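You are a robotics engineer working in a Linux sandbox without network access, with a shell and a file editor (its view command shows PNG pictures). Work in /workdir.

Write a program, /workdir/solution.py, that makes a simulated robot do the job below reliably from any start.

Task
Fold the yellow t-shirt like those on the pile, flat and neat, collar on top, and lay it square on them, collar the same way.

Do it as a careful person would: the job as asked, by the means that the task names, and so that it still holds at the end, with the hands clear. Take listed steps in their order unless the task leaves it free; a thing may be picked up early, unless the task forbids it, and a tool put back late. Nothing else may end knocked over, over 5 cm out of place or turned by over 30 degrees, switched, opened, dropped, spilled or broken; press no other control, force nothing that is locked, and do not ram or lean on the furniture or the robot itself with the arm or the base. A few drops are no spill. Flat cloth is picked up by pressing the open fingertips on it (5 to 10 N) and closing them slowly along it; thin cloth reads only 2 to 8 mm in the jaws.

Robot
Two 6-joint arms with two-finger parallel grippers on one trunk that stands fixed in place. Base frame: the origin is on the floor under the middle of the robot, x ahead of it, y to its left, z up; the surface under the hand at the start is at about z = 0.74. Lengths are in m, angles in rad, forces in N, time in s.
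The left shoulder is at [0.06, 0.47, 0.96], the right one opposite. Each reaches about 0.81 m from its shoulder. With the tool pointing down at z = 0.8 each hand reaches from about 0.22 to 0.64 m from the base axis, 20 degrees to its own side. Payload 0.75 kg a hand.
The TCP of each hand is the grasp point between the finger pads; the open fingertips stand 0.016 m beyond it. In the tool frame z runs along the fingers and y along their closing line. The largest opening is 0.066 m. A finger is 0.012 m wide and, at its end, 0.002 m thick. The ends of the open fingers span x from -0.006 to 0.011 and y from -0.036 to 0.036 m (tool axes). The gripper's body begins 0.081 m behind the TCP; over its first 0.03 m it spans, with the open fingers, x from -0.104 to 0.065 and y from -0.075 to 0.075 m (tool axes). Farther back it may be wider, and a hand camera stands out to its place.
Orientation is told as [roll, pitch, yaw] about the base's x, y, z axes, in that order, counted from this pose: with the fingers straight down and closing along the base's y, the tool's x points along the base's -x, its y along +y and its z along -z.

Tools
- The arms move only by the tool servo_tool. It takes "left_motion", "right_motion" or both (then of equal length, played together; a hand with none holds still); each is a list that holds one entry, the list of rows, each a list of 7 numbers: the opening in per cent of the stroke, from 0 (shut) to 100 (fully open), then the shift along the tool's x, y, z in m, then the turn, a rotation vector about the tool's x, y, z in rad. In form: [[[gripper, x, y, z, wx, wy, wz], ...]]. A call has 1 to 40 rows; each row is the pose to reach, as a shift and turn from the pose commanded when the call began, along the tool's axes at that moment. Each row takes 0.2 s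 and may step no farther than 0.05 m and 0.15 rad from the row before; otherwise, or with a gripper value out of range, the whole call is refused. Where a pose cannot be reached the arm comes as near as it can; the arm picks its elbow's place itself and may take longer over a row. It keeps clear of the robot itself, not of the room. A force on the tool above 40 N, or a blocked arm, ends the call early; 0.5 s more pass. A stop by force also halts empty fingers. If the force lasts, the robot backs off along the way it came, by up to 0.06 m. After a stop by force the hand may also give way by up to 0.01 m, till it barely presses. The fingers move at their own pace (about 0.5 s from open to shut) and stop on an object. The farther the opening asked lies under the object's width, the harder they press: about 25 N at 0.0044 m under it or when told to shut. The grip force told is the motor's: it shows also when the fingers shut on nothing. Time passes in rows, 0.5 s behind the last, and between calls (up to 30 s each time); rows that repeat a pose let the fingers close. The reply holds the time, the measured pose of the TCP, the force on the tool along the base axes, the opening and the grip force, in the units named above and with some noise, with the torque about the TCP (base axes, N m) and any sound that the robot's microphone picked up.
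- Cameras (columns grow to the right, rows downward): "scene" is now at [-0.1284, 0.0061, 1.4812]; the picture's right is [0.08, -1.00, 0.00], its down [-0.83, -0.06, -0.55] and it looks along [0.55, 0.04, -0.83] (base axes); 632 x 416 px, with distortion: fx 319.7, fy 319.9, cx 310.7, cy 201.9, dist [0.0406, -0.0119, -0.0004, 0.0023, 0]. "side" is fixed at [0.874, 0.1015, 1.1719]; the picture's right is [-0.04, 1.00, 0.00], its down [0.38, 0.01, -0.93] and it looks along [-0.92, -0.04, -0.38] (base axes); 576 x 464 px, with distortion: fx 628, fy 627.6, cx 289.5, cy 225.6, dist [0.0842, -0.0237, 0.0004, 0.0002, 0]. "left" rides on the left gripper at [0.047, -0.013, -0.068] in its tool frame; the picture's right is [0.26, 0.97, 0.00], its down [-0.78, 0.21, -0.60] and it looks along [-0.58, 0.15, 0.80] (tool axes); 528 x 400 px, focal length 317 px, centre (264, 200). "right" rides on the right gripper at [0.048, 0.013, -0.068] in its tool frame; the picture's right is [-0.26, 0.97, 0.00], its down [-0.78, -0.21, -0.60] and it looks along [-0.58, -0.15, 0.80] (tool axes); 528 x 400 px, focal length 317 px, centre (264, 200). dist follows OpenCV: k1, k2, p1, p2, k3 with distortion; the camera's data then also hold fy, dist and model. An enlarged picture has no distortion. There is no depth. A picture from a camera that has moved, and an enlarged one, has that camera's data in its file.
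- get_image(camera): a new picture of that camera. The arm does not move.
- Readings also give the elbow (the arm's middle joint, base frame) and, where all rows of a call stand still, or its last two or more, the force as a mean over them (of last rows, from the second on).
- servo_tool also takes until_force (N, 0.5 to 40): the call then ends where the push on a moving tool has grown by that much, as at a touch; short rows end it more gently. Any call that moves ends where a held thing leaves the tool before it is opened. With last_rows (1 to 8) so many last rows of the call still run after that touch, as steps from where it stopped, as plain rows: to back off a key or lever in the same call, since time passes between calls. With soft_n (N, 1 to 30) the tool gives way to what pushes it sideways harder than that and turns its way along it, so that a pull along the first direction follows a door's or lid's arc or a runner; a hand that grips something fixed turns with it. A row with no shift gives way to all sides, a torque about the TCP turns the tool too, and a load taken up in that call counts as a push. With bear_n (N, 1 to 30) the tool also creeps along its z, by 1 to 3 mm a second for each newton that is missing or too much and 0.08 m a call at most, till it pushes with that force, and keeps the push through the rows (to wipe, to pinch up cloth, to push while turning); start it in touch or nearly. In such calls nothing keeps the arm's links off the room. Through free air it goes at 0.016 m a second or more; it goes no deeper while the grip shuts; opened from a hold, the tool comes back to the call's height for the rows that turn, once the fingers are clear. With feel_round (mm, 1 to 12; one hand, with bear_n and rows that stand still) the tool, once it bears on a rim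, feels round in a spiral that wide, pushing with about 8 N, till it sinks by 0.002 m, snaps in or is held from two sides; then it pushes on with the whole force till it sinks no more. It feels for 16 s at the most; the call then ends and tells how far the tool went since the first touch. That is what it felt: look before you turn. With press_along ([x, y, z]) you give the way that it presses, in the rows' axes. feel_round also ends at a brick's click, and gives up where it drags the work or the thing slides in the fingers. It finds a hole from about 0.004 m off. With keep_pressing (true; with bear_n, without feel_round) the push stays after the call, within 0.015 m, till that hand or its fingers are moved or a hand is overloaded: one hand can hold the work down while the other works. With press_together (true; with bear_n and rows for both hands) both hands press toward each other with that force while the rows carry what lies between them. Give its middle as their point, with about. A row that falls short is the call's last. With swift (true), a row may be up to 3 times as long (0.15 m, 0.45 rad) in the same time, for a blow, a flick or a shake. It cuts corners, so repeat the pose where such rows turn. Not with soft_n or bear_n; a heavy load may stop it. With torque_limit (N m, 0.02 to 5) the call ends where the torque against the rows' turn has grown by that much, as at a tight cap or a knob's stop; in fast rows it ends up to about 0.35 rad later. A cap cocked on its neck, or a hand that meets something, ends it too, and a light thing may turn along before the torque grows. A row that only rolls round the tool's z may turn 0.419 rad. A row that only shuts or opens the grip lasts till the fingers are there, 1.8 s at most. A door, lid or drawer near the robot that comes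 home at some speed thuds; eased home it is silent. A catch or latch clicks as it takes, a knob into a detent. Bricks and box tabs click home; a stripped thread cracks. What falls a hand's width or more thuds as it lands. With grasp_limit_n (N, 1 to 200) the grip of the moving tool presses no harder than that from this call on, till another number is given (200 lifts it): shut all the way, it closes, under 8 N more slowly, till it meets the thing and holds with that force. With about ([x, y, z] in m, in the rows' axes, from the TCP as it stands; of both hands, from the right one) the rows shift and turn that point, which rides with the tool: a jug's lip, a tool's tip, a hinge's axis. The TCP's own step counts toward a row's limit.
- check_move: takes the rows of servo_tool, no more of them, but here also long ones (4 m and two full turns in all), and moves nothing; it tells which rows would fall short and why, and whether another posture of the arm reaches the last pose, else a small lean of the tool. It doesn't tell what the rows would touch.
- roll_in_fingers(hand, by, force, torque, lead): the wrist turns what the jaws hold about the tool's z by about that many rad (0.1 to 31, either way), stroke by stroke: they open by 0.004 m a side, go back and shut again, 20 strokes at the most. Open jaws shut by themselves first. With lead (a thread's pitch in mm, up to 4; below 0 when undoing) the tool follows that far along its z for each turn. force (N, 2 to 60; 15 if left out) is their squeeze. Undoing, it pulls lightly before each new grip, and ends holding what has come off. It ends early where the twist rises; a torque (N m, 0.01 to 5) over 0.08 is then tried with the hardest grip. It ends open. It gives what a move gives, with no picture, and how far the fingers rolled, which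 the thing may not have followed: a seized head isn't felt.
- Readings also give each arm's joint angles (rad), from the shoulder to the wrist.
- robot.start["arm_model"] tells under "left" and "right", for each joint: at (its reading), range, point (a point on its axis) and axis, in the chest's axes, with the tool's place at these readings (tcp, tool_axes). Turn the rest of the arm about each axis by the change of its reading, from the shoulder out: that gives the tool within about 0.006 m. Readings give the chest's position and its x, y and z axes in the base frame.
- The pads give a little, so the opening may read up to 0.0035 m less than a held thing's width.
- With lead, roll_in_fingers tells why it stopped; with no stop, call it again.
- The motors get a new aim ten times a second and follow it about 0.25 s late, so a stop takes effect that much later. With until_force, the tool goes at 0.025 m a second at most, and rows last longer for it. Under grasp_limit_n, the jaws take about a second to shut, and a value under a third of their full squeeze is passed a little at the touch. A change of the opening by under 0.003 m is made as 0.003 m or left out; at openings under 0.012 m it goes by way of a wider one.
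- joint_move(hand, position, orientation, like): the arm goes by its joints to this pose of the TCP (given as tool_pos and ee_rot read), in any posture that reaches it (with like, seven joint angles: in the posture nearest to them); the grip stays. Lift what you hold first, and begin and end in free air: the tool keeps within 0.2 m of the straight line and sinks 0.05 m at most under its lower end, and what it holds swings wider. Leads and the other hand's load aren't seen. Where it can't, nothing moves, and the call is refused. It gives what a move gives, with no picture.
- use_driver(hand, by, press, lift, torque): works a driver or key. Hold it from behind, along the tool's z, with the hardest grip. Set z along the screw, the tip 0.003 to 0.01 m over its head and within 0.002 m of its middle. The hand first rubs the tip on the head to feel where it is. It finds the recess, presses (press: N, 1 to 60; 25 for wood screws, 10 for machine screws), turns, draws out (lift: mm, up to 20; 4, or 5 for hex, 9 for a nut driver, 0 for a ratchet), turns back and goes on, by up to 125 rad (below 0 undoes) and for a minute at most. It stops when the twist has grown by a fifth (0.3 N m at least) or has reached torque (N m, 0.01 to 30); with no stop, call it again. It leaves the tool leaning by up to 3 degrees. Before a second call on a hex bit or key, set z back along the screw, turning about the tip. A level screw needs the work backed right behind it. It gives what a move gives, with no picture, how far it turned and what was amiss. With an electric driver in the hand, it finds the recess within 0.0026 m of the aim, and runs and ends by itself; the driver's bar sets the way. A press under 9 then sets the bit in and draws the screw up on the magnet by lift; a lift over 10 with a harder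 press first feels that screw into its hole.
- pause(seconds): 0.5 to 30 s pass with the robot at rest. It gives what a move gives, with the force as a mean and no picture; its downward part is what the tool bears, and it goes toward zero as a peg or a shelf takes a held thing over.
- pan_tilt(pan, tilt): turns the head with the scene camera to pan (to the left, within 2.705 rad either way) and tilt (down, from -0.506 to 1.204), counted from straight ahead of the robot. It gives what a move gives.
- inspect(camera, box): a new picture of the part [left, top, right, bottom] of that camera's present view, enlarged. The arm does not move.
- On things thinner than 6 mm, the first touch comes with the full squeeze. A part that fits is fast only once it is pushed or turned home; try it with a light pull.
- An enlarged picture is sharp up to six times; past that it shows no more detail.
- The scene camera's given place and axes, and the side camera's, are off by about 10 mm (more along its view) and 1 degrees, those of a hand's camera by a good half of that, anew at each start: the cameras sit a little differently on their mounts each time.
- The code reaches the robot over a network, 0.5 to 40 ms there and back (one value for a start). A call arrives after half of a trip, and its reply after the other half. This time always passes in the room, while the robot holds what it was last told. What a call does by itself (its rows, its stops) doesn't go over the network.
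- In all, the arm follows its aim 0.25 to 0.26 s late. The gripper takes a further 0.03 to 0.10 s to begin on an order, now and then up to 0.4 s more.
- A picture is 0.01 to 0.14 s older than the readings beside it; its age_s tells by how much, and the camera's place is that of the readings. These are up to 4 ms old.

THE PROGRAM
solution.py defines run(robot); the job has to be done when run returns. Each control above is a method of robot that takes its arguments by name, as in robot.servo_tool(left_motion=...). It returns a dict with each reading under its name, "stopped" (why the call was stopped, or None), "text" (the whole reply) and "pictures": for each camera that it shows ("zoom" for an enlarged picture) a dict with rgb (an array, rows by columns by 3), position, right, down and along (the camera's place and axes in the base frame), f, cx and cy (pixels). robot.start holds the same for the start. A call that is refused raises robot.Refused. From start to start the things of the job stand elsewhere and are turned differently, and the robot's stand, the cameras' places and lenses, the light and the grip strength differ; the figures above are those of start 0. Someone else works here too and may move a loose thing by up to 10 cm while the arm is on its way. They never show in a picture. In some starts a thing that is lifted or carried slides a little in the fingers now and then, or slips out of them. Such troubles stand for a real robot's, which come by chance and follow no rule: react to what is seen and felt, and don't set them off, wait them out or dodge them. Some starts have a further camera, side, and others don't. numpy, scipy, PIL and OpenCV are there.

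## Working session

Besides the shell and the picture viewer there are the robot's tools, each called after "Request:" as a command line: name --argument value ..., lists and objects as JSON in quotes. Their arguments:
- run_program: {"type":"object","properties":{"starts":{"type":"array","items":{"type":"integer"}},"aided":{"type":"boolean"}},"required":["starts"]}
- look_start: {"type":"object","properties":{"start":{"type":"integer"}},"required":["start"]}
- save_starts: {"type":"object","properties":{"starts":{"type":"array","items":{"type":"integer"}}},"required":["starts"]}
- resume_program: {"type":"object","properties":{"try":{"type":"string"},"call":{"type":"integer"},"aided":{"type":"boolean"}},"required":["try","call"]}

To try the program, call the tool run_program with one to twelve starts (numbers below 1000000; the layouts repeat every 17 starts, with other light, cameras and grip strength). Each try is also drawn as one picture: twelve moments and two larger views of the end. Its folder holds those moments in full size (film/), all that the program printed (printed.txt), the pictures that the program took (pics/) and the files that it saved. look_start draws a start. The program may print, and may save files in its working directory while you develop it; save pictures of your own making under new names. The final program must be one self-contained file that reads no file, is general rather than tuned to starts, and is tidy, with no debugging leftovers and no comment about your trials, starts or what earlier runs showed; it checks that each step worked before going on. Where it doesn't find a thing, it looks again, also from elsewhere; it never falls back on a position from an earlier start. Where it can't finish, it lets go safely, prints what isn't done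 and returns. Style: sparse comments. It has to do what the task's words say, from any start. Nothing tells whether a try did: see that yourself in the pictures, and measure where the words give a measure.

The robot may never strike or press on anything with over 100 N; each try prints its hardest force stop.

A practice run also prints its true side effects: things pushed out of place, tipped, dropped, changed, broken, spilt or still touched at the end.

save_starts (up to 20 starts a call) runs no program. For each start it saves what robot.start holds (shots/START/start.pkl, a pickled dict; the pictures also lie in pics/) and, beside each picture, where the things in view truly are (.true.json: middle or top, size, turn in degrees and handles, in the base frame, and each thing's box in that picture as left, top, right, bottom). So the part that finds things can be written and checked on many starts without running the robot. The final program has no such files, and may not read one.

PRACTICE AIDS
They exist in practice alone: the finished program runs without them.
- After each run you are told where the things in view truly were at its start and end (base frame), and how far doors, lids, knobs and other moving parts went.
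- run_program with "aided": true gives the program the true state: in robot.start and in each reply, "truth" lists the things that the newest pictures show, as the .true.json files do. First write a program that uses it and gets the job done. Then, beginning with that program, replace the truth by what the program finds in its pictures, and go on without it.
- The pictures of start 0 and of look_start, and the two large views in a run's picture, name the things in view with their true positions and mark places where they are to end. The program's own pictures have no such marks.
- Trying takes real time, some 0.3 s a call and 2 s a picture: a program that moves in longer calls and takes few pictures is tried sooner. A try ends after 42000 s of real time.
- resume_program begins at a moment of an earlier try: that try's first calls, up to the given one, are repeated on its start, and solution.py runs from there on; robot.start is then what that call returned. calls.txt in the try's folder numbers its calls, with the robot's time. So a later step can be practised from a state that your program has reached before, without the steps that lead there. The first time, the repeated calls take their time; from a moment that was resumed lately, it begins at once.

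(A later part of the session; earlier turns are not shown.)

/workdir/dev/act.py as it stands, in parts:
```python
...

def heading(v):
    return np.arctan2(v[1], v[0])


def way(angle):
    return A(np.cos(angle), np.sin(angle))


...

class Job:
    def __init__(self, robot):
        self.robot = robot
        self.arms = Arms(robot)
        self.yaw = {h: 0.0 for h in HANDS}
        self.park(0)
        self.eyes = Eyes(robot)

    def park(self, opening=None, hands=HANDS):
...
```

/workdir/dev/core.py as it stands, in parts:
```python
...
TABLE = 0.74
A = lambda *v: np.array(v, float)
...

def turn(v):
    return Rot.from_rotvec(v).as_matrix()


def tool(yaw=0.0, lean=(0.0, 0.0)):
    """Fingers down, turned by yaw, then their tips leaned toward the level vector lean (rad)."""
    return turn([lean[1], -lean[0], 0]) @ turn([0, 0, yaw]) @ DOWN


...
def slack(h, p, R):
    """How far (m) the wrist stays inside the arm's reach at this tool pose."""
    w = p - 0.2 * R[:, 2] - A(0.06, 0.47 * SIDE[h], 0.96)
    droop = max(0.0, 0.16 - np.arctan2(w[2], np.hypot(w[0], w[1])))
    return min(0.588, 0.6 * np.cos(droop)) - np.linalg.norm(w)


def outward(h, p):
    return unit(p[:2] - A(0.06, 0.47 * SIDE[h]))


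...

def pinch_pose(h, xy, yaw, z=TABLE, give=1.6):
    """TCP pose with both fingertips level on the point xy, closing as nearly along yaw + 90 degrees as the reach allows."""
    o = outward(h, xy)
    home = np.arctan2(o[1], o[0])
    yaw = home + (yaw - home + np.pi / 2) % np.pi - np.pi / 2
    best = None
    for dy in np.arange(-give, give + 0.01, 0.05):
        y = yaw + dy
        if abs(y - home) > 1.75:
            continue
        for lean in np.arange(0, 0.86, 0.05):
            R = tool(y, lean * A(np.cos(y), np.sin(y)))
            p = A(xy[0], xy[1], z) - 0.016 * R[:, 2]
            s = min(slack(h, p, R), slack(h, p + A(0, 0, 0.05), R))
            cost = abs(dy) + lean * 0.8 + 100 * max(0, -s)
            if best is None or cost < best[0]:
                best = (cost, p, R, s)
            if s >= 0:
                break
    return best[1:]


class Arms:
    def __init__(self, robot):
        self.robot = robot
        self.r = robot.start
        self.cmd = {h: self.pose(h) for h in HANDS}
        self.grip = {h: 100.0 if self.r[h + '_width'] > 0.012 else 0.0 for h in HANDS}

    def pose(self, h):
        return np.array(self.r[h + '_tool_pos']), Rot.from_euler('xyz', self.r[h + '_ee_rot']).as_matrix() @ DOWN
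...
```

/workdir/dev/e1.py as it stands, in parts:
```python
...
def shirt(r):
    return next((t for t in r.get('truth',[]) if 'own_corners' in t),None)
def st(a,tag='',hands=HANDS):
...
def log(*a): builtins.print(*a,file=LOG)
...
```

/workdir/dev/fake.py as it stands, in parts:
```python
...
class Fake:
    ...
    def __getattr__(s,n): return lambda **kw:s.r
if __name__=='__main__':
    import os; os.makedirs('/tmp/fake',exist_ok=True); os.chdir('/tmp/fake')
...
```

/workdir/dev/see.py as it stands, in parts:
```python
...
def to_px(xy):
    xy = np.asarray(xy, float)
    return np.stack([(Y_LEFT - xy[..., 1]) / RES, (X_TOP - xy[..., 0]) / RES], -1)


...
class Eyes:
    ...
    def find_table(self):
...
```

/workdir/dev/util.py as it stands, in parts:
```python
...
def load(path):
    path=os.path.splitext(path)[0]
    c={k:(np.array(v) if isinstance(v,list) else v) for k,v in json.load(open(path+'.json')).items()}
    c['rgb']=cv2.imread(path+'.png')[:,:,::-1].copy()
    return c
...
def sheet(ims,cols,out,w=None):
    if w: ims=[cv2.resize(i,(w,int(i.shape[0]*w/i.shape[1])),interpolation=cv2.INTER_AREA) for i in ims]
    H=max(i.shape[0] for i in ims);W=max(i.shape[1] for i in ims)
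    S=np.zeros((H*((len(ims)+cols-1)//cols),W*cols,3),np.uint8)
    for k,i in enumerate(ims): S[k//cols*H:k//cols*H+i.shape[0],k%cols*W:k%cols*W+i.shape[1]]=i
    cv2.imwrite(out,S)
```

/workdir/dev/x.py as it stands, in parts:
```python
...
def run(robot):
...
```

View /workdir/dev/s.png

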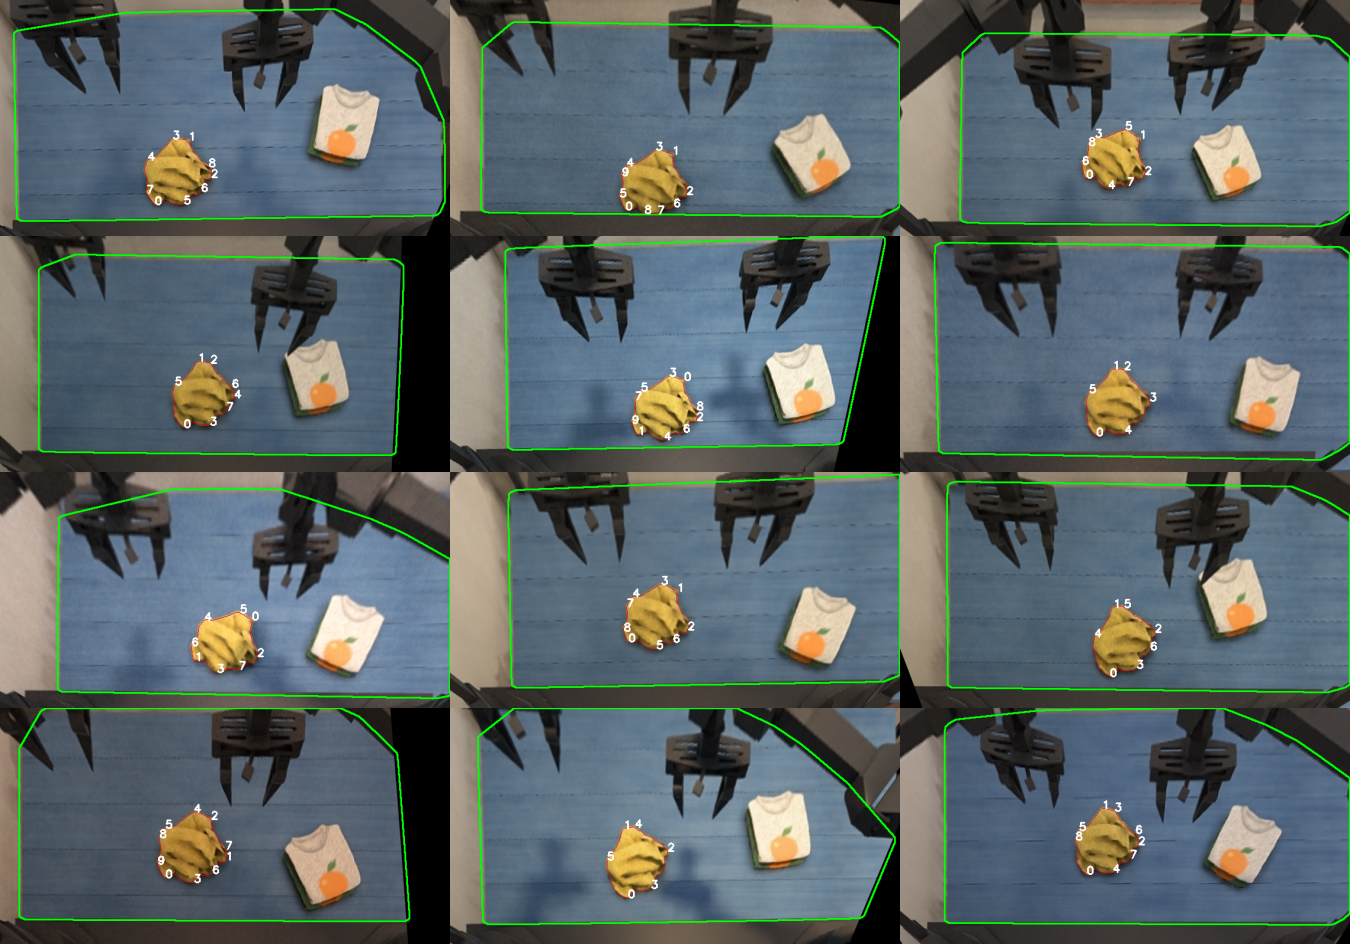

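```bash
cd /workdir/dev; python3 - <<'E'
s=open('core.py').read()
i=s.index('def pinch_pose'); j=s.index('class Arms')
s=s[:i]+'''BODY = np.array([[0.075, 0.03, -0.055], [0.075, -0.03, -0.055], [-0.104, 0.03, -0.081], [-0.104, -0.03, -0.081],
                 [0.02, 0.075, -0.081], [0.02, -0.075, -0.081], [-0.04, 0.075, -0.081], [-0.04, -0.075, -0.081],
                 [0, 0.04, 0.016], [0, -0.04, 0.016]])


def platform_gap(p, R):
    q = p + BODY @ R.T
    return np.maximum(q[:, 0] - 0.185, q[:, 2] - 0.845).min()


def pinch_pose(h, xy, yaw, z=TABLE):
    """TCP pose with both fingertips level on xy, turned as nearly to yaw as the reach allows, and its margin."""
    home = heading(outward(h, xy))
    yaw = home + (yaw - home + np.pi / 2) % np.pi - np.pi / 2
    best = None
    for dy in sorted(np.arange(-2.4, 2.41, 0.08), key=abs):
        y = yaw + dy
        if abs(y - home) > 1.9 or (best and best[0] < abs(dy)):
            continue
        for lean in sorted(np.arange(-0.45, 0.76, 0.05), key=abs):
            R = tool(y, lean * way(y))
            p = A(xy[0], xy[1], z) - 0.016 * R[:, 2]
            s = min(slack(h, p, R), slack(h, p + A(0, 0, 0.05), R), platform_gap(p, R))
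            cost = abs(dy) + abs(lean) * 0.8 + 100 * max(0, -s)
            if best is None or cost < best[0]:
                best = (cost, p, R, s)
            if s >= 0:
                break
    return best[1:]


'''+s[j:]
a=open('act.py').read()
i=a.index('def heading'); j=a.index('class Job')
s=s.replace('def turn(v):',a[i:j]+'def turn(v):')
open('act.py','w').write(a[:i]+a[j:]); open('core.py','w').write(s)
E
./mk.sh core.py e1.py see.py act.py x.py; python3 - <<'E'
import sys,os,time
sys.path[:0]=['/workdir','/workdir/dev']; os.chdir('/tmp')
import solution as S
from fake import Fake
S.Job.calibrate=lambda s:s.eyes.find_table()
for k in (1,8,0):
    t=time.time(); f=Fake(k); f.mod=S; S.run(f); print(time.time()-t)
os.system('tail -5 /tmp/log.txt')
E
```

```text
built
laid t=93.1 real=5  ['']
     l [0.28, 0.4236, 0.775] err [0 0 0] rerr 0.00 F [-0.8, 0.2, -0.6] w 0.005 0.2
     r [0.28, -0.1436, 0.775] err [0 0 0] rerr 0.00 F [0.2, 0.4, -0.1] w 0.005 0.0
     truth [[0.292, 0.159, 0.742], [0.325, 0.073, 0.742], [0.356, 0.047, 0.741], [0.308, 0.224, 0.741]] neck [0.456, 0.128, 0.742] open 0.2 top 0.813
v42_end area 0.0352
JOINT left [0.36  0.239 1.22 ] [-0.66  1.14  0.65 -0.    2.16 -1.9 ] 0.06
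JOINT left [0.36  0.259 1.22 ] [-0.61  1.14  0.65 -0.    2.22 -1.86] 0.06
JOINT left [0.36  0.279 1.22 ] [-0.57  1.19  0.63  0.    2.2  -1.81] 0.05
JOINT left [0.36  0.299 1.22 ] [-0.52  1.24  0.6   0.    2.18 -1.76] 0.05
JOINT left [0.36  0.319 1.22 ] [-0.47  1.28  0.59  0.    2.16 -1.71] 0.05
JOINT left [0.36 0.25 1.22] [-0.63  1.14  0.65  0.    2.2   0.53] 0.06
JOINT left [0.36 0.27 1.22] [-0.59  1.17  0.64  0.    2.21  0.57] 0.04
JOINT left [0.36 0.29 1.22] [-0.54  1.22  0.61  0.    2.18  0.62] 0.05
JOINT left [0.36 0.31 1.22] [-0.49  1.27  0.6   0.    2.17  0.67] 0.05
JOINT left [0.36 0.33 1.22] [-0.44  1.31  0.58  0.    2.15  0.72] 0.05
1.577986717224121
JOINT right [0.55  0.064 1.22 ] [ 0.83  0.71  0.22  0.    0.24 -1.2 ] 0.45
1.7978546619415283
1.6670408248901367
```

Request:
run_program --starts '[0,1,2,3,4,5,6,7,8,9,10,11]' --aided true

```text
start 0: the program ran to its end; ended at 119 s after 88 calls; force stops 0; side effects: none; picture: runs/006_start0/film.png
truly, at the start (base frame, m): yellow t-shirt middle [0.356, 0.144, 0.768], its own corners (two of the hem, then the upper outer ends) [[0.292, 0.159, 0.742], [0.325, 0.073, 0.742], [0.356, 0.047, 0.741], [0.308, 0.224, 0.741]], the middle of its top edge [0.456, 0.128, 0.742], 20% lying open; folded white t-shirt middle [0.507, -0.398, 0.771], turned -103.0 degrees; folded green t-shirt middle [0.505, -0.396, 0.75], turned -106.0 degrees
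truly, at the end (base frame, m): yellow t-shirt middle [0.351, 0.174, 0.75], its own corners (two of the hem, then the upper outer ends) [[0.448, -0.028, 0.743], [0.285, -0.013, 0.749], [0.277, 0.273, 0.761], [0.535, 0.181, 0.743]], the middle of its top edge [0.352, 0.351, 0.743], 63% lying open; folded white t-shirt middle [0.507, -0.398, 0.771], turned -103.0 degrees; folded green t-shirt middle [0.505, -0.396, 0.75], turned -106.0 degrees

start 1: the program ran to its end; ended at 113 s after 92 calls; force stops 1, the hardest at 40 N; side effects: none; picture: runs/006_start1/film.png
truly, at the start (base frame, m): yellow t-shirt middle [0.31, 0.058, 0.768], its own corners (two of the hem, then the upper outer ends) [[0.25, 0.085, 0.742], [0.266, -0.005, 0.742], [0.292, -0.037, 0.741], [0.278, 0.146, 0.741]], the middle of its top edge [0.406, 0.024, 0.742], 20% lying open
truly, at the end (base frame, m): yellow t-shirt middle [0.326, 0.048, 0.75], its own corners (two of the hem, then the upper outer ends) [[0.275, -0.223, 0.745], [0.419, 0.03, 0.763], [0.261, 0.246, 0.745], [0.366, -0.041, 0.741]], the middle of its top edge [0.402, 0.188, 0.744], 45% lying open; folded white t-shirt middle [0.41, -0.449, 0.771], turned -60.0 degrees; folded green t-shirt middle [0.406, -0.451, 0.75], turned -62.0 degrees

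start 2: the program ran to its end; ended at 105 s after 98 calls; force stops 0; side effects: none; picture: runs/006_start2/film.png
truly, at the start (base frame, m): yellow t-shirt middle [0.432, 0.026, 0.768], its own corners (two of the hem, then the upper outer ends) [[0.381, 0.067, 0.742], [0.372, -0.024, 0.742], [0.389, -0.061, 0.741], [0.424, 0.119, 0.741]], the middle of its top edge [0.515, -0.033, 0.742], 21% lying open; folded white t-shirt middle [0.43, -0.359, 0.771], turned -68.0 degrees; folded green t-shirt middle [0.428, -0.356, 0.75], turned -70.0 degrees
truly, at the end (base frame, m): yellow t-shirt middle [0.333, 0.145, 0.749], its own corners (two of the hem, then the upper outer ends) [[0.506, -0.001, 0.746], [0.5, 0.316, 0.742], [0.295, 0.376, 0.754], [0.285, -0.098, 0.741]], the middle of its top edge [0.338, 0.14, 0.746], 59% lying open; folded white t-shirt middle [0.43, -0.359, 0.771], turned -68.0 degrees; folded green t-shirt middle [0.428, -0.356, 0.75], turned -70.0 degrees

start 3: the program ran to its end; ended at 72 s after 62 calls; force stops 0; side effects: none; picture: runs/006_start3/film.png
truly, at the start (base frame, m): yellow t-shirt middle [0.407, 0.064, 0.768], its own corners (two of the hem, then the upper outer ends) [[0.342, 0.072, 0.742], [0.383, -0.01, 0.742], [0.417, -0.032, 0.741], [0.351, 0.139, 0.741]], the middle of its top edge [0.508, 0.058, 0.742], 20% lying open; folded white t-shirt middle [0.476, -0.321, 0.771], turned -75.0 degrees; folded green t-shirt middle [0.475, -0.312, 0.75], turned -78.0 degrees
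truly, at the end (base frame, m): yellow t-shirt middle [0.474, 0.339, 0.758], its own corners (two of the hem, then the upper outer ends) [[0.385, 0.257, 0.744], [0.43, 0.178, 0.742], [0.549, 0.316, 0.743], [0.504, 0.47, 0.777]], the middle of its top edge [0.531, 0.487, 0.781], 29% lying open; folded white t-shirt middle [0.476, -0.321, 0.771], turned -75.0 degrees; folded green t-shirt middle [0.475, -0.312, 0.75], turned -78.0 degrees

start 4: the program ran to its end; ended at 59 s after 51 calls; force stops 0; side effects: none; picture: runs/006_start4/film.png
truly, at the start (base frame, m): yellow t-shirt middle [0.335, 0.037, 0.768], its own corners (two of the hem, then the upper outer ends) [[0.276, 0.066, 0.742], [0.288, -0.025, 0.742], [0.313, -0.057, 0.741], [0.307, 0.126, 0.741]], the middle of its top edge [0.429, -0.002, 0.742], 20% lying open; folded white t-shirt middle [0.412, -0.398, 0.771], turned -75.0 degrees; folded green t-shirt middle [0.411, -0.389, 0.75], turned -77.0 degrees
truly, at the end (base frame, m): yellow t-shirt middle [0.449, 0.21, 0.755], its own corners (two of the hem, then the upper outer ends) [[0.541, 0.425, 0.754], [0.493, 0.215, 0.772], [0.337, 0.032, 0.744], [0.452, 0.147, 0.782]], the middle of its top edge [0.512, 0.111, 0.741], 39% lying open; folded white t-shirt middle [0.412, -0.398, 0.771], turned -75.0 degrees; folded green t-shirt middle [0.411, -0.389, 0.75], turned -77.0 degrees

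start 5: the program ran to its end; ended at 41 s after 40 calls; force stops 0; side effects: none; picture: runs/006_start5/film.png
truly, at the start (base frame, m): yellow t-shirt middle [0.369, -0.013, 0.768], its own corners (two of the hem, then the upper outer ends) [[0.304, -0.004, 0.742], [0.344, -0.087, 0.742], [0.378, -0.11, 0.741], [0.314, 0.062, 0.741]], the middle of its top edge [0.47, -0.02, 0.742], 21% lying open; folded white t-shirt middle [0.395, -0.503, 0.771], turned -105.0 degrees; folded green t-shirt middle [0.393, -0.5, 0.75], turned -107.0 degrees
truly, at the end (base frame, m): yellow t-shirt middle [0.459, 0.295, 0.753], its own corners (two of the hem, then the upper outer ends) [[0.412, 0.077, 0.744], [0.495, 0.241, 0.761], [0.52, 0.479, 0.772], [0.43, 0.148, 0.741]], the middle of its top edge [0.566, 0.282, 0.754], 40% lying open; folded white t-shirt middle [0.395, -0.503, 0.771], turned -105.0 degrees; folded green t-shirt middle [0.393, -0.5, 0.75], turned -107.0 degrees

start 6: the program ran to its end; ended at 68 s after 62 calls; force stops 1, the hardest at 40 N; side effects: none; picture: runs/006_start6/film.png
truly, at the start (base frame, m): yellow t-shirt middle [0.37, 0.004, 0.768], its own corners (two of the hem, then the upper outer ends) [[0.32, 0.046, 0.742], [0.31, -0.045, 0.742], [0.326, -0.082, 0.741], [0.364, 0.097, 0.741]], the middle of its top edge [0.452, -0.056, 0.742], 21% lying open; folded white t-shirt middle [0.399, -0.386, 0.771], turned -114.0 degrees; folded green t-shirt middle [0.397, -0.377, 0.75], turned -116.0 degrees
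truly, at the end (base frame, m): yellow t-shirt middle [0.465, 0.321, 0.755], its own corners (two of the hem, then the upper outer ends) [[0.441, 0.094, 0.749], [0.405, 0.219, 0.741], [0.499, 0.467, 0.742], [0.489, 0.235, 0.768]], the middle of its top edge [0.567, 0.463, 0.742], 37% lying open; folded white t-shirt middle [0.399, -0.386, 0.771], turned -114.0 degrees; folded green t-shirt middle [0.397, -0.377, 0.75], turned -116.0 degrees

start 7: the program ran to its end; ended at 105 s after 93 calls; force stops 0; side effects: none; picture: runs/006_start7/film.png
truly, at the start (base frame, m): yellow t-shirt middle [0.435, 0.064, 0.768], its own corners (two of the hem, then the upper outer ends) [[0.379, 0.098, 0.742], [0.384, 0.006, 0.742], [0.407, -0.028, 0.741], [0.413, 0.155, 0.741]], the middle of its top edge [0.527, 0.02, 0.742], 21% lying open; folded white t-shirt middle [0.394, -0.471, 0.771], turned -113.0 degrees; folded green t-shirt middle [0.392, -0.462, 0.75], turned -115.0 degrees
truly, at the end (base frame, m): yellow t-shirt middle [0.36, 0.257, 0.749], its own corners (two of the hem, then the upper outer ends) [[0.578, 0.307, 0.743], [0.462, 0.03, 0.752], [0.264, 0.085, 0.751], [0.353, 0.495, 0.759]], the middle of its top edge [0.337, 0.27, 0.758], 63% lying open; folded white t-shirt middle [0.394, -0.471, 0.771], turned -113.0 degrees; folded green t-shirt middle [0.392, -0.462, 0.75], turned -115.0 degrees

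start 8: the program ran to its end; ended at 87 s after 76 calls; force stops 0; side effects: none; picture: runs/006_start8/film.png
truly, at the start (base frame, m): yellow t-shirt middle [0.367, -0.008, 0.768], its own corners (two of the hem, then the upper outer ends) [[0.302, -0.014, 0.742], [0.361, -0.085, 0.742], [0.399, -0.099, 0.741], [0.296, 0.053, 0.741]], the middle of its top edge [0.468, 0.01, 0.742], 21% lying open; folded white t-shirt middle [0.512, -0.364, 0.771], turned -73.0 degrees; folded green t-shirt middle [0.51, -0.357, 0.75], turned -75.0 degrees
truly, at the end (base frame, m): yellow t-shirt middle [0.32, 0.207, 0.753], its own corners (two of the hem, then the upper outer ends) [[0.247, -0.024, 0.745], [0.378, 0.03, 0.75], [0.448, 0.285, 0.741], [0.288, 0.319, 0.779]], the middle of its top edge [0.328, 0.34, 0.742], 47% lying open; folded white t-shirt middle [0.512, -0.364, 0.771], turned -73.0 degrees; folded green t-shirt middle [0.51, -0.357, 0.75], turned -75.0 degrees

start 9: the program ran to its end; ended at 84 s after 74 calls; force stops 0; side effects: none; picture: runs/006_start9/film.png
truly, at the start (base frame, m): yellow t-shirt middle [0.437, 0.112, 0.768], its own corners (two of the hem, then the upper outer ends) [[0.377, 0.139, 0.742], [0.393, 0.048, 0.742], [0.42, 0.017, 0.741], [0.404, 0.2, 0.741]], the middle of its top edge [0.533, 0.079, 0.742], 20% lying open; folded white t-shirt middle [0.387, -0.295, 0.771], turned -65.0 degrees; folded green t-shirt middle [0.384, -0.294, 0.75], turned -68.0 degrees
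truly, at the end (base frame, m): yellow t-shirt middle [0.344, 0.12, 0.75], its own corners (two of the hem, then the upper outer ends) [[0.516, 0.145, 0.75], [0.558, 0.258, 0.742], [0.262, 0.296, 0.745], [0.246, 0.084, 0.772]], the middle of its top edge [0.293, 0.045, 0.757], 50% lying open; folded white t-shirt middle [0.387, -0.295, 0.771], turned -65.0 degrees; folded green t-shirt middle [0.384, -0.294, 0.75], turned -68.0 degrees

start 10: the program ran to its end; ended at 96 s after 88 calls; force stops 0; side effects: none; picture: runs/006_start10/film.png
truly, at the start (base frame, m): yellow t-shirt middle [0.408, 0.106, 0.768], its own corners (two of the hem, then the upper outer ends) [[0.343, 0.097, 0.742], [0.405, 0.028, 0.742], [0.444, 0.016, 0.741], [0.335, 0.163, 0.741]], the middle of its top edge [0.508, 0.127, 0.742], 21% lying open; folded white t-shirt middle [0.506, -0.365, 0.771], turned -82.0 degrees; folded green t-shirt middle [0.506, -0.356, 0.75], turned -84.0 degrees
truly, at the end (base frame, m): yellow t-shirt middle [0.381, 0.118, 0.748], its own corners (two of the hem, then the upper outer ends) [[0.488, 0.343, 0.742], [0.261, 0.313, 0.75], [0.273, -0.029, 0.775], [0.624, 0.059, 0.744]], the middle of its top edge [0.389, -0.048, 0.742], 76% lying open; folded white t-shirt middle [0.506, -0.365, 0.771], turned -82.0 degrees; folded green t-shirt middle [0.506, -0.356, 0.75], turned -84.0 degrees

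start 11: the program ran to its end; ended at 104 s after 99 calls; force stops 0; side effects: none; picture: runs/006_start11/film.png
truly, at the start (base frame, m): yellow t-shirt middle [0.479, 0.067, 0.768], its own corners (two of the hem, then the upper outer ends) [[0.414, 0.077, 0.742], [0.453, -0.006, 0.742], [0.486, -0.029, 0.741], [0.425, 0.144, 0.741]], the middle of its top edge [0.58, 0.058, 0.742], 20% lying open; folded white t-shirt middle [0.467, -0.392, 0.771], turned -119.0 degrees; folded green t-shirt middle [0.465, -0.384, 0.75], turned -121.0 degrees
truly, at the end (base frame, m): yellow t-shirt middle [0.379, 0.15, 0.75], its own corners (two of the hem, then the upper outer ends) [[0.352, 0.32, 0.757], [0.275, 0.195, 0.778], [0.28, -0.072, 0.748], [0.535, 0.275, 0.743]], the middle of its top edge [0.436, 0.041, 0.742], 58% lying open; folded white t-shirt middle [0.467, -0.392, 0.771], turned -119.0 degrees; folded green t-shirt middle [0.465, -0.384, 0.75], turned -121.0 degrees
```

```bash
cd /workdir/dev; cat > seq.py <<'E'
"""seq.py RUN starts... : one row per start with the saved views, truth and grasp marks drawn in."""
from util import *
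import re
exec(open('/workdir/dev/see.py').read())
def tile(f,w=250,box=((0.76,0.58),(0.18,-0.26))):
    if f.endswith('.jpg'):
        im=cv2.imread(f)[0:330,130:500]
    else:
        im=cv2.imread(f); J=json.load(open(f[:-8]+'.json')); T=J['truth']
        if T:
            for p,c,t in zip(T['own_corners']+[T['neck']],[(255,0,0),(255,0,0),(0,0,255),(0,0,255),(255,0,255)],'HHSSN'):
                q=tuple(to_px(p[:2]).astype(int)); cv2.circle(im,q,3,c,-1); cv2.putText(im,t,(q[0]+4,q[1]-4),0,.6,c,2)
        for m in J['marks']: cv2.drawMarker(im,tuple(to_px(m[:2]).astype(int)),(255,255,255),1,12,2)
        (a,b),(c,d)=to_px(box).astype(int); im=im[b:d,a:c]
    h=int(w*0.7); s=min(w/im.shape[1],h/im.shape[0]); im=cv2.resize(im,None,fx=s,fy=s,interpolation=cv2.INTER_AREA)
    o=np.zeros((h+1,w+1,3),np.uint8); o[:im.shape[0],:im.shape[1]]=im
    cv2.putText(o,re.search(r'start(\d+)',f).group(1)+' '+os.path.basename(f).replace('_raw','')[1:-4],(2,12),0,.42,(255,255,255),1)
    return o
if __name__=='__main__':
    run=sys.argv[1]; pat=sys.argv[2]; w=int(sys.argv[3]); rows=[]
    for k in sys.argv[4:]:
        fs=sorted(glob.glob(f'/workdir/runs/{run}_start{k}/v*_raw.png')+glob.glob(f'/workdir/runs/{run}_start{k}/v*.jpg'))
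        rows.append([tile(f,w) for f in fs if re.search(pat,os.path.basename(f))])
    n=min(max(map(len,rows)),1900//w); ims=[]
    for r in rows: ims+=r+[rows[0][0]*0]*(-len(r)%n)
    sheet(ims,n,'/workdir/dev/s.png')
E
python3 seq.py 006 raw 265 0 1 2 3 4 5 6 7 8 9 10 11; for k in 0 1 2 3 4 5 6 7 8 9 10 11; do echo $k $(grep -o "t=[0-9.]* real=[0-9]*" ../runs/006_start$k/log.txt | tail -1) $(grep -h "missed\|out of reach\|stopped" ../runs/006_start$k/log.txt | cut -c1-110); done
```

```text
0 t=114.5 real=2165
1 t=110.4 real=2023 shut t=71.7 real=1350 stopped in row 2 (left hand): the force on the tool passed its limit at 40 N (the readin missed {'left': False, 'right': True}
2 t=101.6 real=1971
3 t=68.7 real=1294 missed {'left': False, 'right': True}
4 t=56.2 real=1014 missed {'left': False, 'right': True}
5 t=37.6 real=733 missed {'left': False, 'right': False}
6 t=64.8 real=1220 shut t=64.8 real=1220 stopped in row 2 (right hand): the force on the tool passed its limit at 40 N (the readi missed {'left': False, 'right': True}
7 t=101.9 real=2040
8 t=82.5 real=1768
9 t=79.5 real=1532
10 t=92.6 real=1719
11 t=100.9 real=1868
```

View /workdir/dev/s.png

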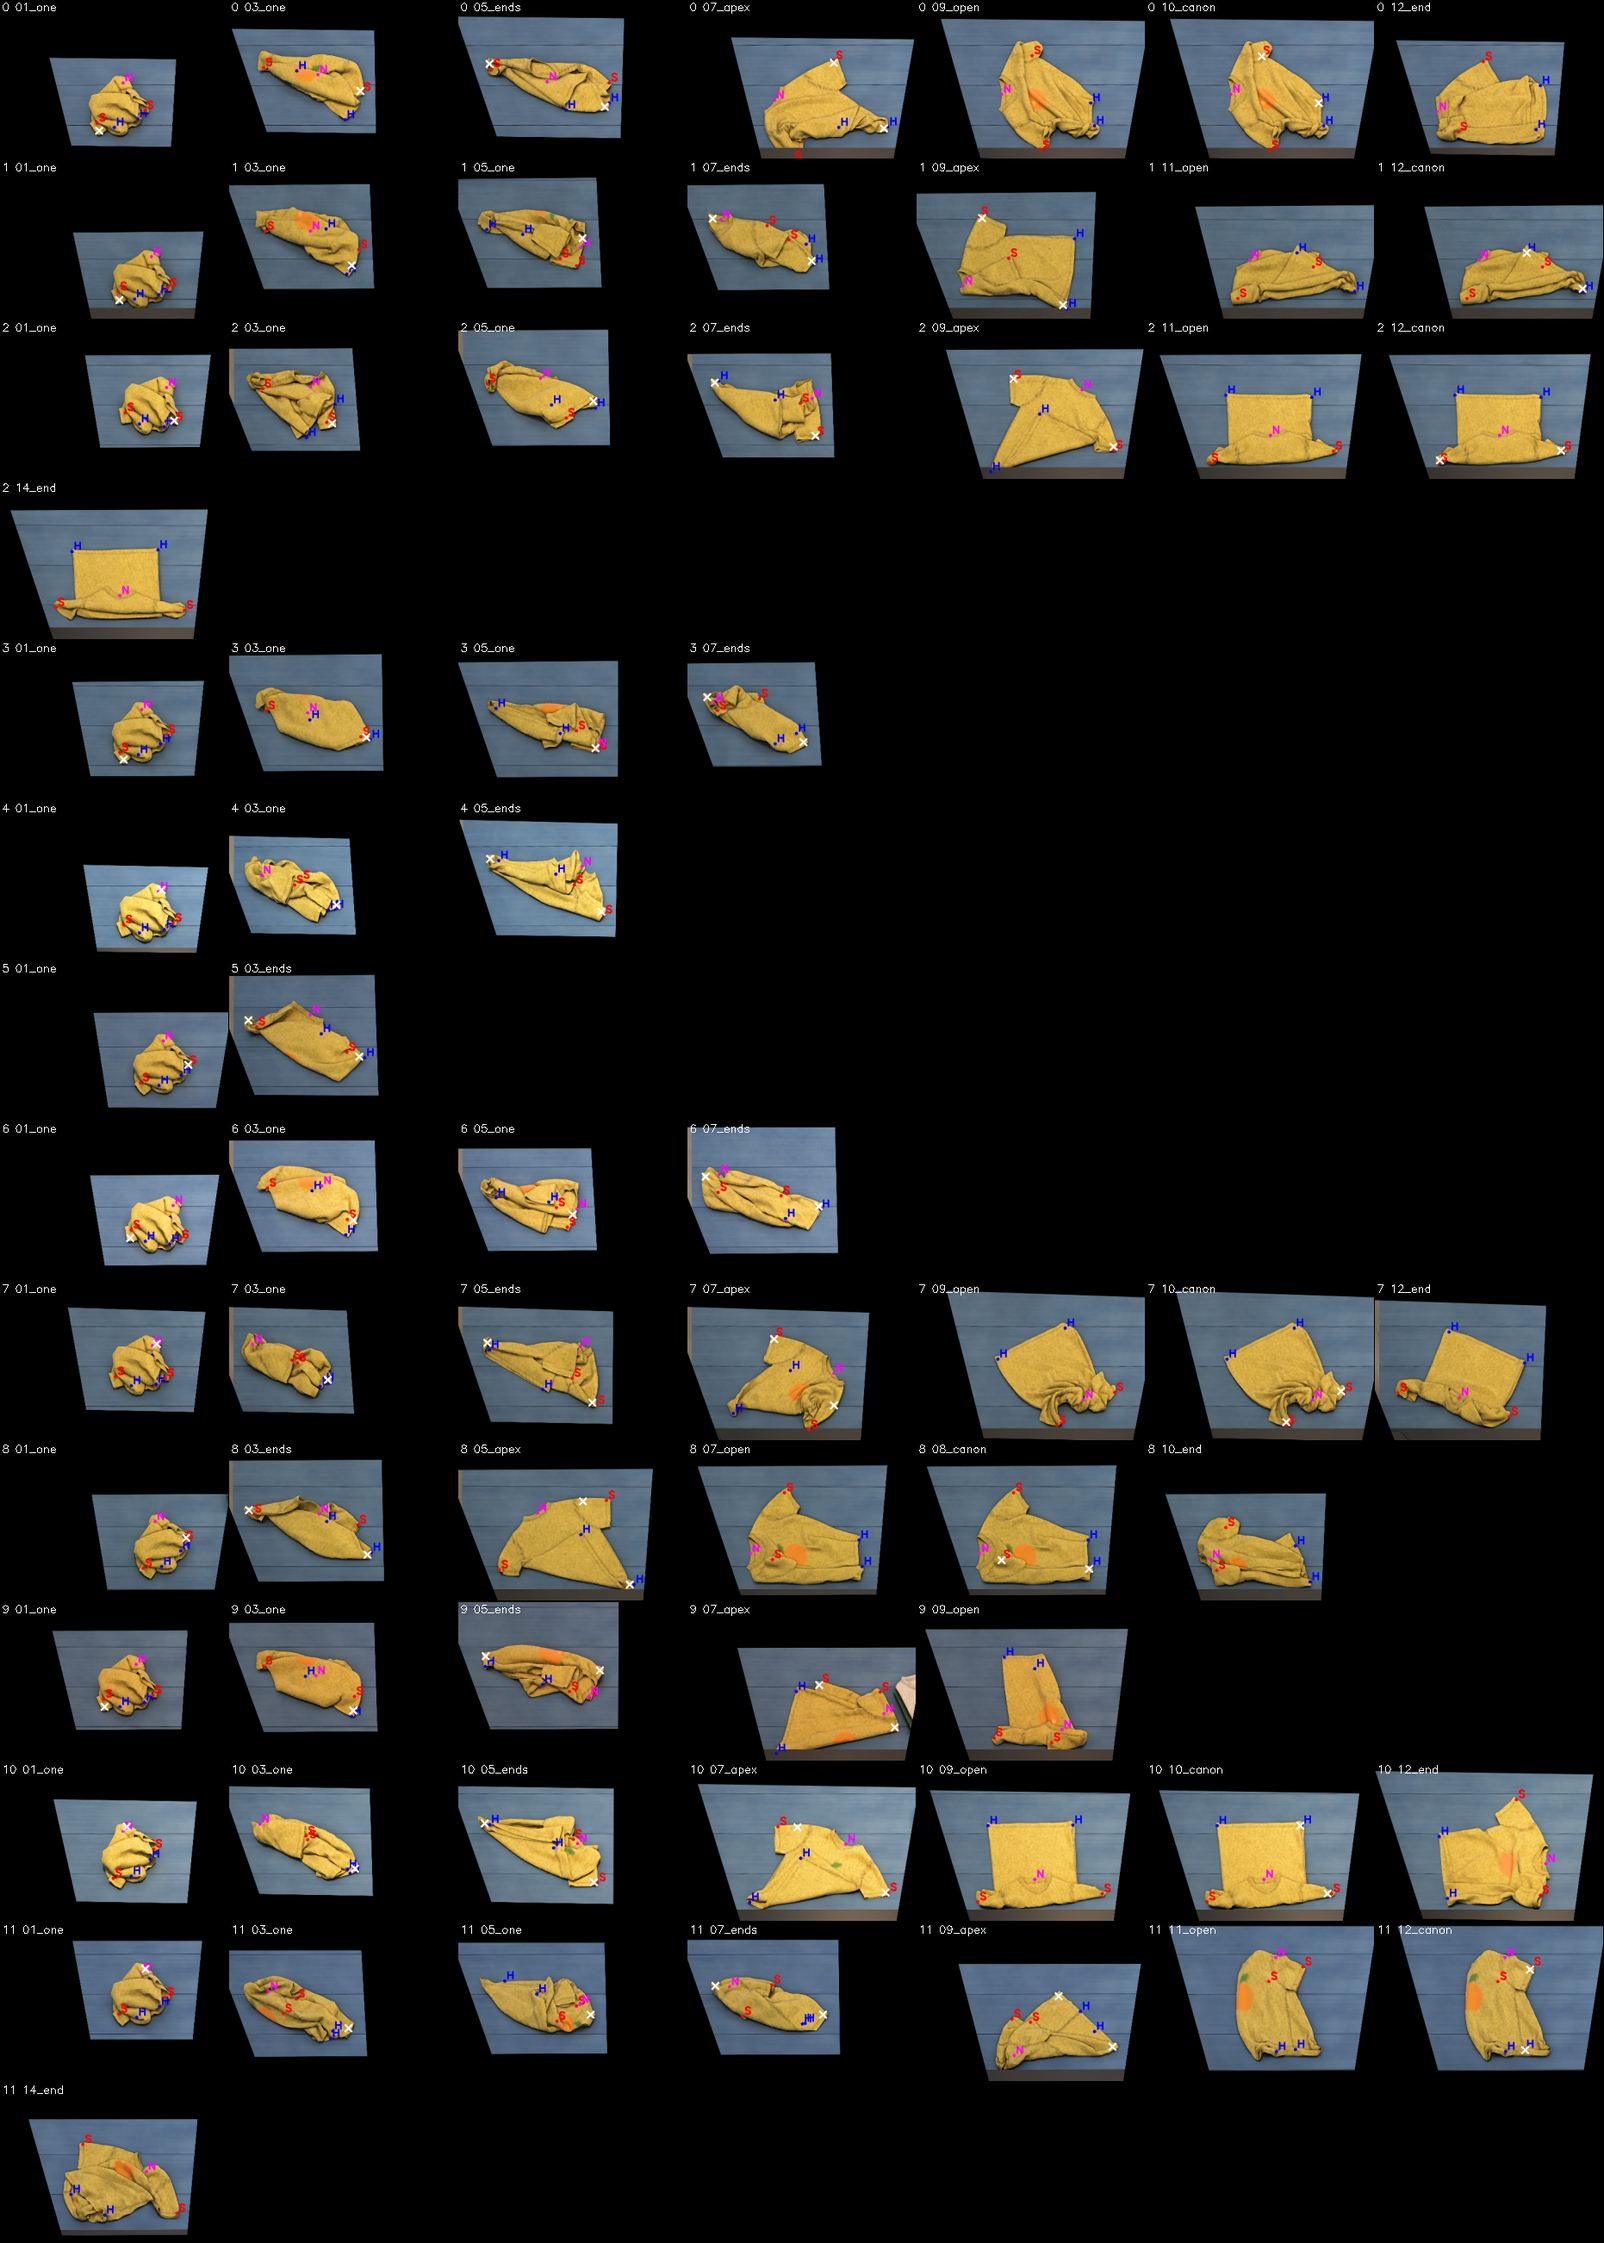

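```bash
cd /workdir/dev; python3 -c "
from util import *
exec(open('see.py').read())
ims=[]
for k,n in ((10,'07_apex'),(10,'09_open'),(2,'09_apex'),(10,'12_end'),(8,'05_apex'),(8,'07_open')):
    f=f'../runs/006_start{k}/v{n}'
    im=cv2.imread(f+'_raw.png'); T=json.load(open(f+'.json'))['truth']; P=np.array(T['own_corners']+[T['neck']])
    print(k,n,P.tolist()); 
    (a,b),(c,d)=to_px(((0.72,0.46),(0.18,-0.16))).astype(int)
    im=cv2.resize(im[b:d,a:c],None,fx=2,fy=2,interpolation=cv2.INTER_CUBIC)
    for p in P: cv2.circle(im,tuple(((to_px(p[:2])-(a,b))*2).astype(int)),3,(0,0,255),-1)
    for gx in np.arange(0.2,0.75,0.1):
        for gy in np.arange(-0.1,0.5,0.1): cv2.drawMarker(im,tuple(((to_px([gx,gy])-(a,b))*2).astype(int)),(255,255,255),0,5)
    ims.append(im)
sheet(ims,3,'s.png')
"; grep -v truth ../runs/006_start10/log.txt | sed -n '1,2p;38,75p' | cut -c1-130;  grep -B4 -A3 "stopped" ../runs/006_start[16]/log.txt | cut -c25-150
```

```text
10 07_apex [[0.247, 0.352, 0.767], [0.41, 0.163, 0.748], [0.283, -0.158, 0.746], [0.524, 0.247, 0.746], [0.461, -0.003, 0.742]]
10 09_open [[0.529, 0.317, 0.742], [0.531, 0.005, 0.751], [0.278, -0.103, 0.753], [0.248, 0.355, 0.743], [0.33, 0.145, 0.746]]
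2 09_apex [[0.418, 0.127, 0.749], [0.206, 0.308, 0.753], [0.543, 0.227, 0.748], [0.284, -0.146, 0.75], [0.507, -0.028, 0.742]]
10 12_end [[0.488, 0.343, 0.742], [0.261, 0.313, 0.75], [0.273, -0.029, 0.775], [0.624, 0.059, 0.744], [0.389, -0.048, 0.742]]
8 05_apex [[0.237, -0.066, 0.744], [0.422, 0.13, 0.758], [0.29, 0.43, 0.747], [0.547, 0.036, 0.745], [0.501, 0.29, 0.742]]
8 07_open [[0.302, -0.063, 0.75], [0.401, -0.05, 0.742], [0.576, 0.223, 0.742], [0.328, 0.267, 0.747], [0.351, 0.35, 0.742]]
layout 10
calibration [0.7 2.4 0.3 0.8 0.6 1.4 1.3 2.8] [ -0.  -2.   5.  -2.  13. -18.   0.   1.  -0.  -1.]
stretched t=58.7 real=1065  
     l [0.5541, 0.412, 1.1197] err [  4  -8 -10] rerr 0.03 F [10.4, -3.7, 3.9] w 0.003 32.8
     r [0.5477, -0.1292, 1.1165] err [ -2  11 -14] rerr 0.03 F [7.9, 7.8, 2.5] w 0.0025 32.7
laid t=61.7 real=1140  
     l [0.2832, 0.4103, 0.7796] err [ 3 -4  5] rerr 0.02 F [0.9, -1.6, 2.4] w 0.0027 33.1
     r [0.2818, -0.1295, 0.7831] err [2 5 8] rerr 0.02 F [0.0, 2.1, 1.6] w 0.0024 33.1
hold left [0.522 0.176] slack 0.03845837282331366
hold right [ 0.284 -0.148] slack 0.023999999999999855
v07_apex area 0.0962
down t=67.7 real=1187  
     l [0.5241, 0.174, 0.7587] err [ 2 -4 11] rerr 0.02 F [-3.3, 0.9, 9.1] w 0.0394 0.2
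     r [0.2858, -0.1441, 0.7569] err [2 6 6] rerr 0.02 F [0.0, 1.2, 3.2] w 0.0394 0.2
shut t=70.2 real=1268  
     l [0.5175, 0.1772, 0.7948] err [ -5  -1 -14] rerr 0.02 F [6.1, -5.1, -4.4] w 0.0032 33.1
     r [0.2809, -0.1502, 0.8018] err [-3  0 -5] rerr 0.01 F [0.6, 1.8, -3.7] w 0.0027 32.7
   span 0.406 got 0.401 [6.8, -2.3, 4.6] [-0.2, -0.4, -3.1]
   span 0.446 got 0.434 [10.8, -3.4, 7.1] [4.3, 3.0, -1.6]
   span 0.486 got 0.457 [0.5, -3.8, -3.3] [1.8, 5.2, -3.3]
stretched t=73.8 real=1362  
     l [0.5531, 0.3696, 1.2085] err [  3 -14 -12] rerr 0.04 F [0.5, -3.8, -3.3] w 0.0032 32.8
     r [0.5474, -0.0872, 1.2018] err [ -3  16 -18] rerr 0.04 F [1.8, 5.2, -3.3] w 0.0025 32.3
laid t=77.0 real=1447  
     l [0.2834, 0.3668, 0.782] err [ 3 -6  7] rerr 0.02 F [0.6, -2.6, 2.3] w 0.003 33.2
     r [0.2779, -0.0846, 0.7824] err [-2  8  7] rerr 0.02 F [0.1, 4.0, 1.5] w 0.0025 32.7
v09_open area 0.1039
canonical (0, array([0.531, 0.005]), array([ 0.278, -0.103]), 1, 2)
hold left [0.528 0.012] slack 0.000474343364054608
hold right [ 0.28  -0.088] slack 0.01999999999999985
v10_canon area 0.1039
down t=83.5 real=1502  
     l [0.5277, 0.0129, 0.7626] err [ 7 -2 16] rerr 0.02 F [0.5, 1.3, 9.3] w 0.04 0.1
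     r [0.2799, -0.0838, 0.7562] err [2 3 5] rerr 0.01 F [0.3, -0.1, 2.9] w 0.0396 0.0
shut t=85.0 real=1538  
     l [0.5174, 0.0177, 0.7917] err [ -3   3 -21] rerr 0.03 F [2.7, -3.6, -4.4] w 0.0018 32.8
     r [0.2762, -0.0892, 0.7968] err [-1 -2 -9] rerr 0.01 F [-0.4, 0.4, -4.6] w 0.0036 33.5
   span 0.263 got 0.262 [6.7, -2.6, 1.9] [-3.1, -2.9, -4.6]
   span 0.303 got 0.298 [9.5, -3.8, 4.8] [8.8, 9.5, 4.3]
   span 0.343 got 0.334 [5.5, -3.2, -0.1] [4.9, 4.9, 0.2]
xt-v07_ends area 0.0500
xt-down t=70.7 real=1327  
xt-     l [0.5488, 0.4851, 0.7564] err [ 2 -4  4] rerr 0.01 F [-2.6, -0.3, 8.8] w 0.0394 0.4
xt-     r [0.3907, 0.1208, 0.758] err [ 0  4 13] rerr 0.01 F [-5.6, -8.3, 9.3] w 0.0394 0.4
xt:shut t=71.7 real=1350 stopped in row 2 (left hand): the force on the tool passed its limit at 40 N (the readings are from a
xt-     l [0.5453, 0.4936, 0.7561] err [0 0 0] rerr 0.00 F [-1.0, -0.4, 2.9] w 0.0105 0.3
xt-     r [0.3869, 0.1263, 0.7583] err [0 0 0] rerr 0.00 F [4.7, 7.9, 2.0] w 0.0027 33.2
xt-   span 0.400 got 0.395 [0.3, 0.5, -2.7] [1.5, 1.6, -3.7]

xt-v07_ends area 0.0589
xt-down t=63.8 real=1197  
xt-     l [0.5601, 0.5101, 0.757] err [ 3 -3  4] rerr 0.01 F [2.0, -0.3, 2.3] w 0.0401 0.1
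xt-     r [0.4538, 0.0877, 0.7635] err [ 5 -2 16] rerr 0.02 F [-12.3, -19.3, 19.3] w 0.0412 4.0
xt:shut t=64.8 real=1220 stopped in row 2 (right hand): the force on the tool passed its limit at 40 N (the readings are from 
xt-     l [0.5621, 0.5087, 0.7558] err [0 0 0] rerr 0.00 F [-1.9, -0.3, 1.4] w 0.0 16.3
xt-     r [0.4485, 0.0923, 0.7634] err [0 0 0] rerr 0.00 F [6.2, 5.4, -0.6] w 0.0029 20.6
xt-missed {'left': False, 'right': True}
```

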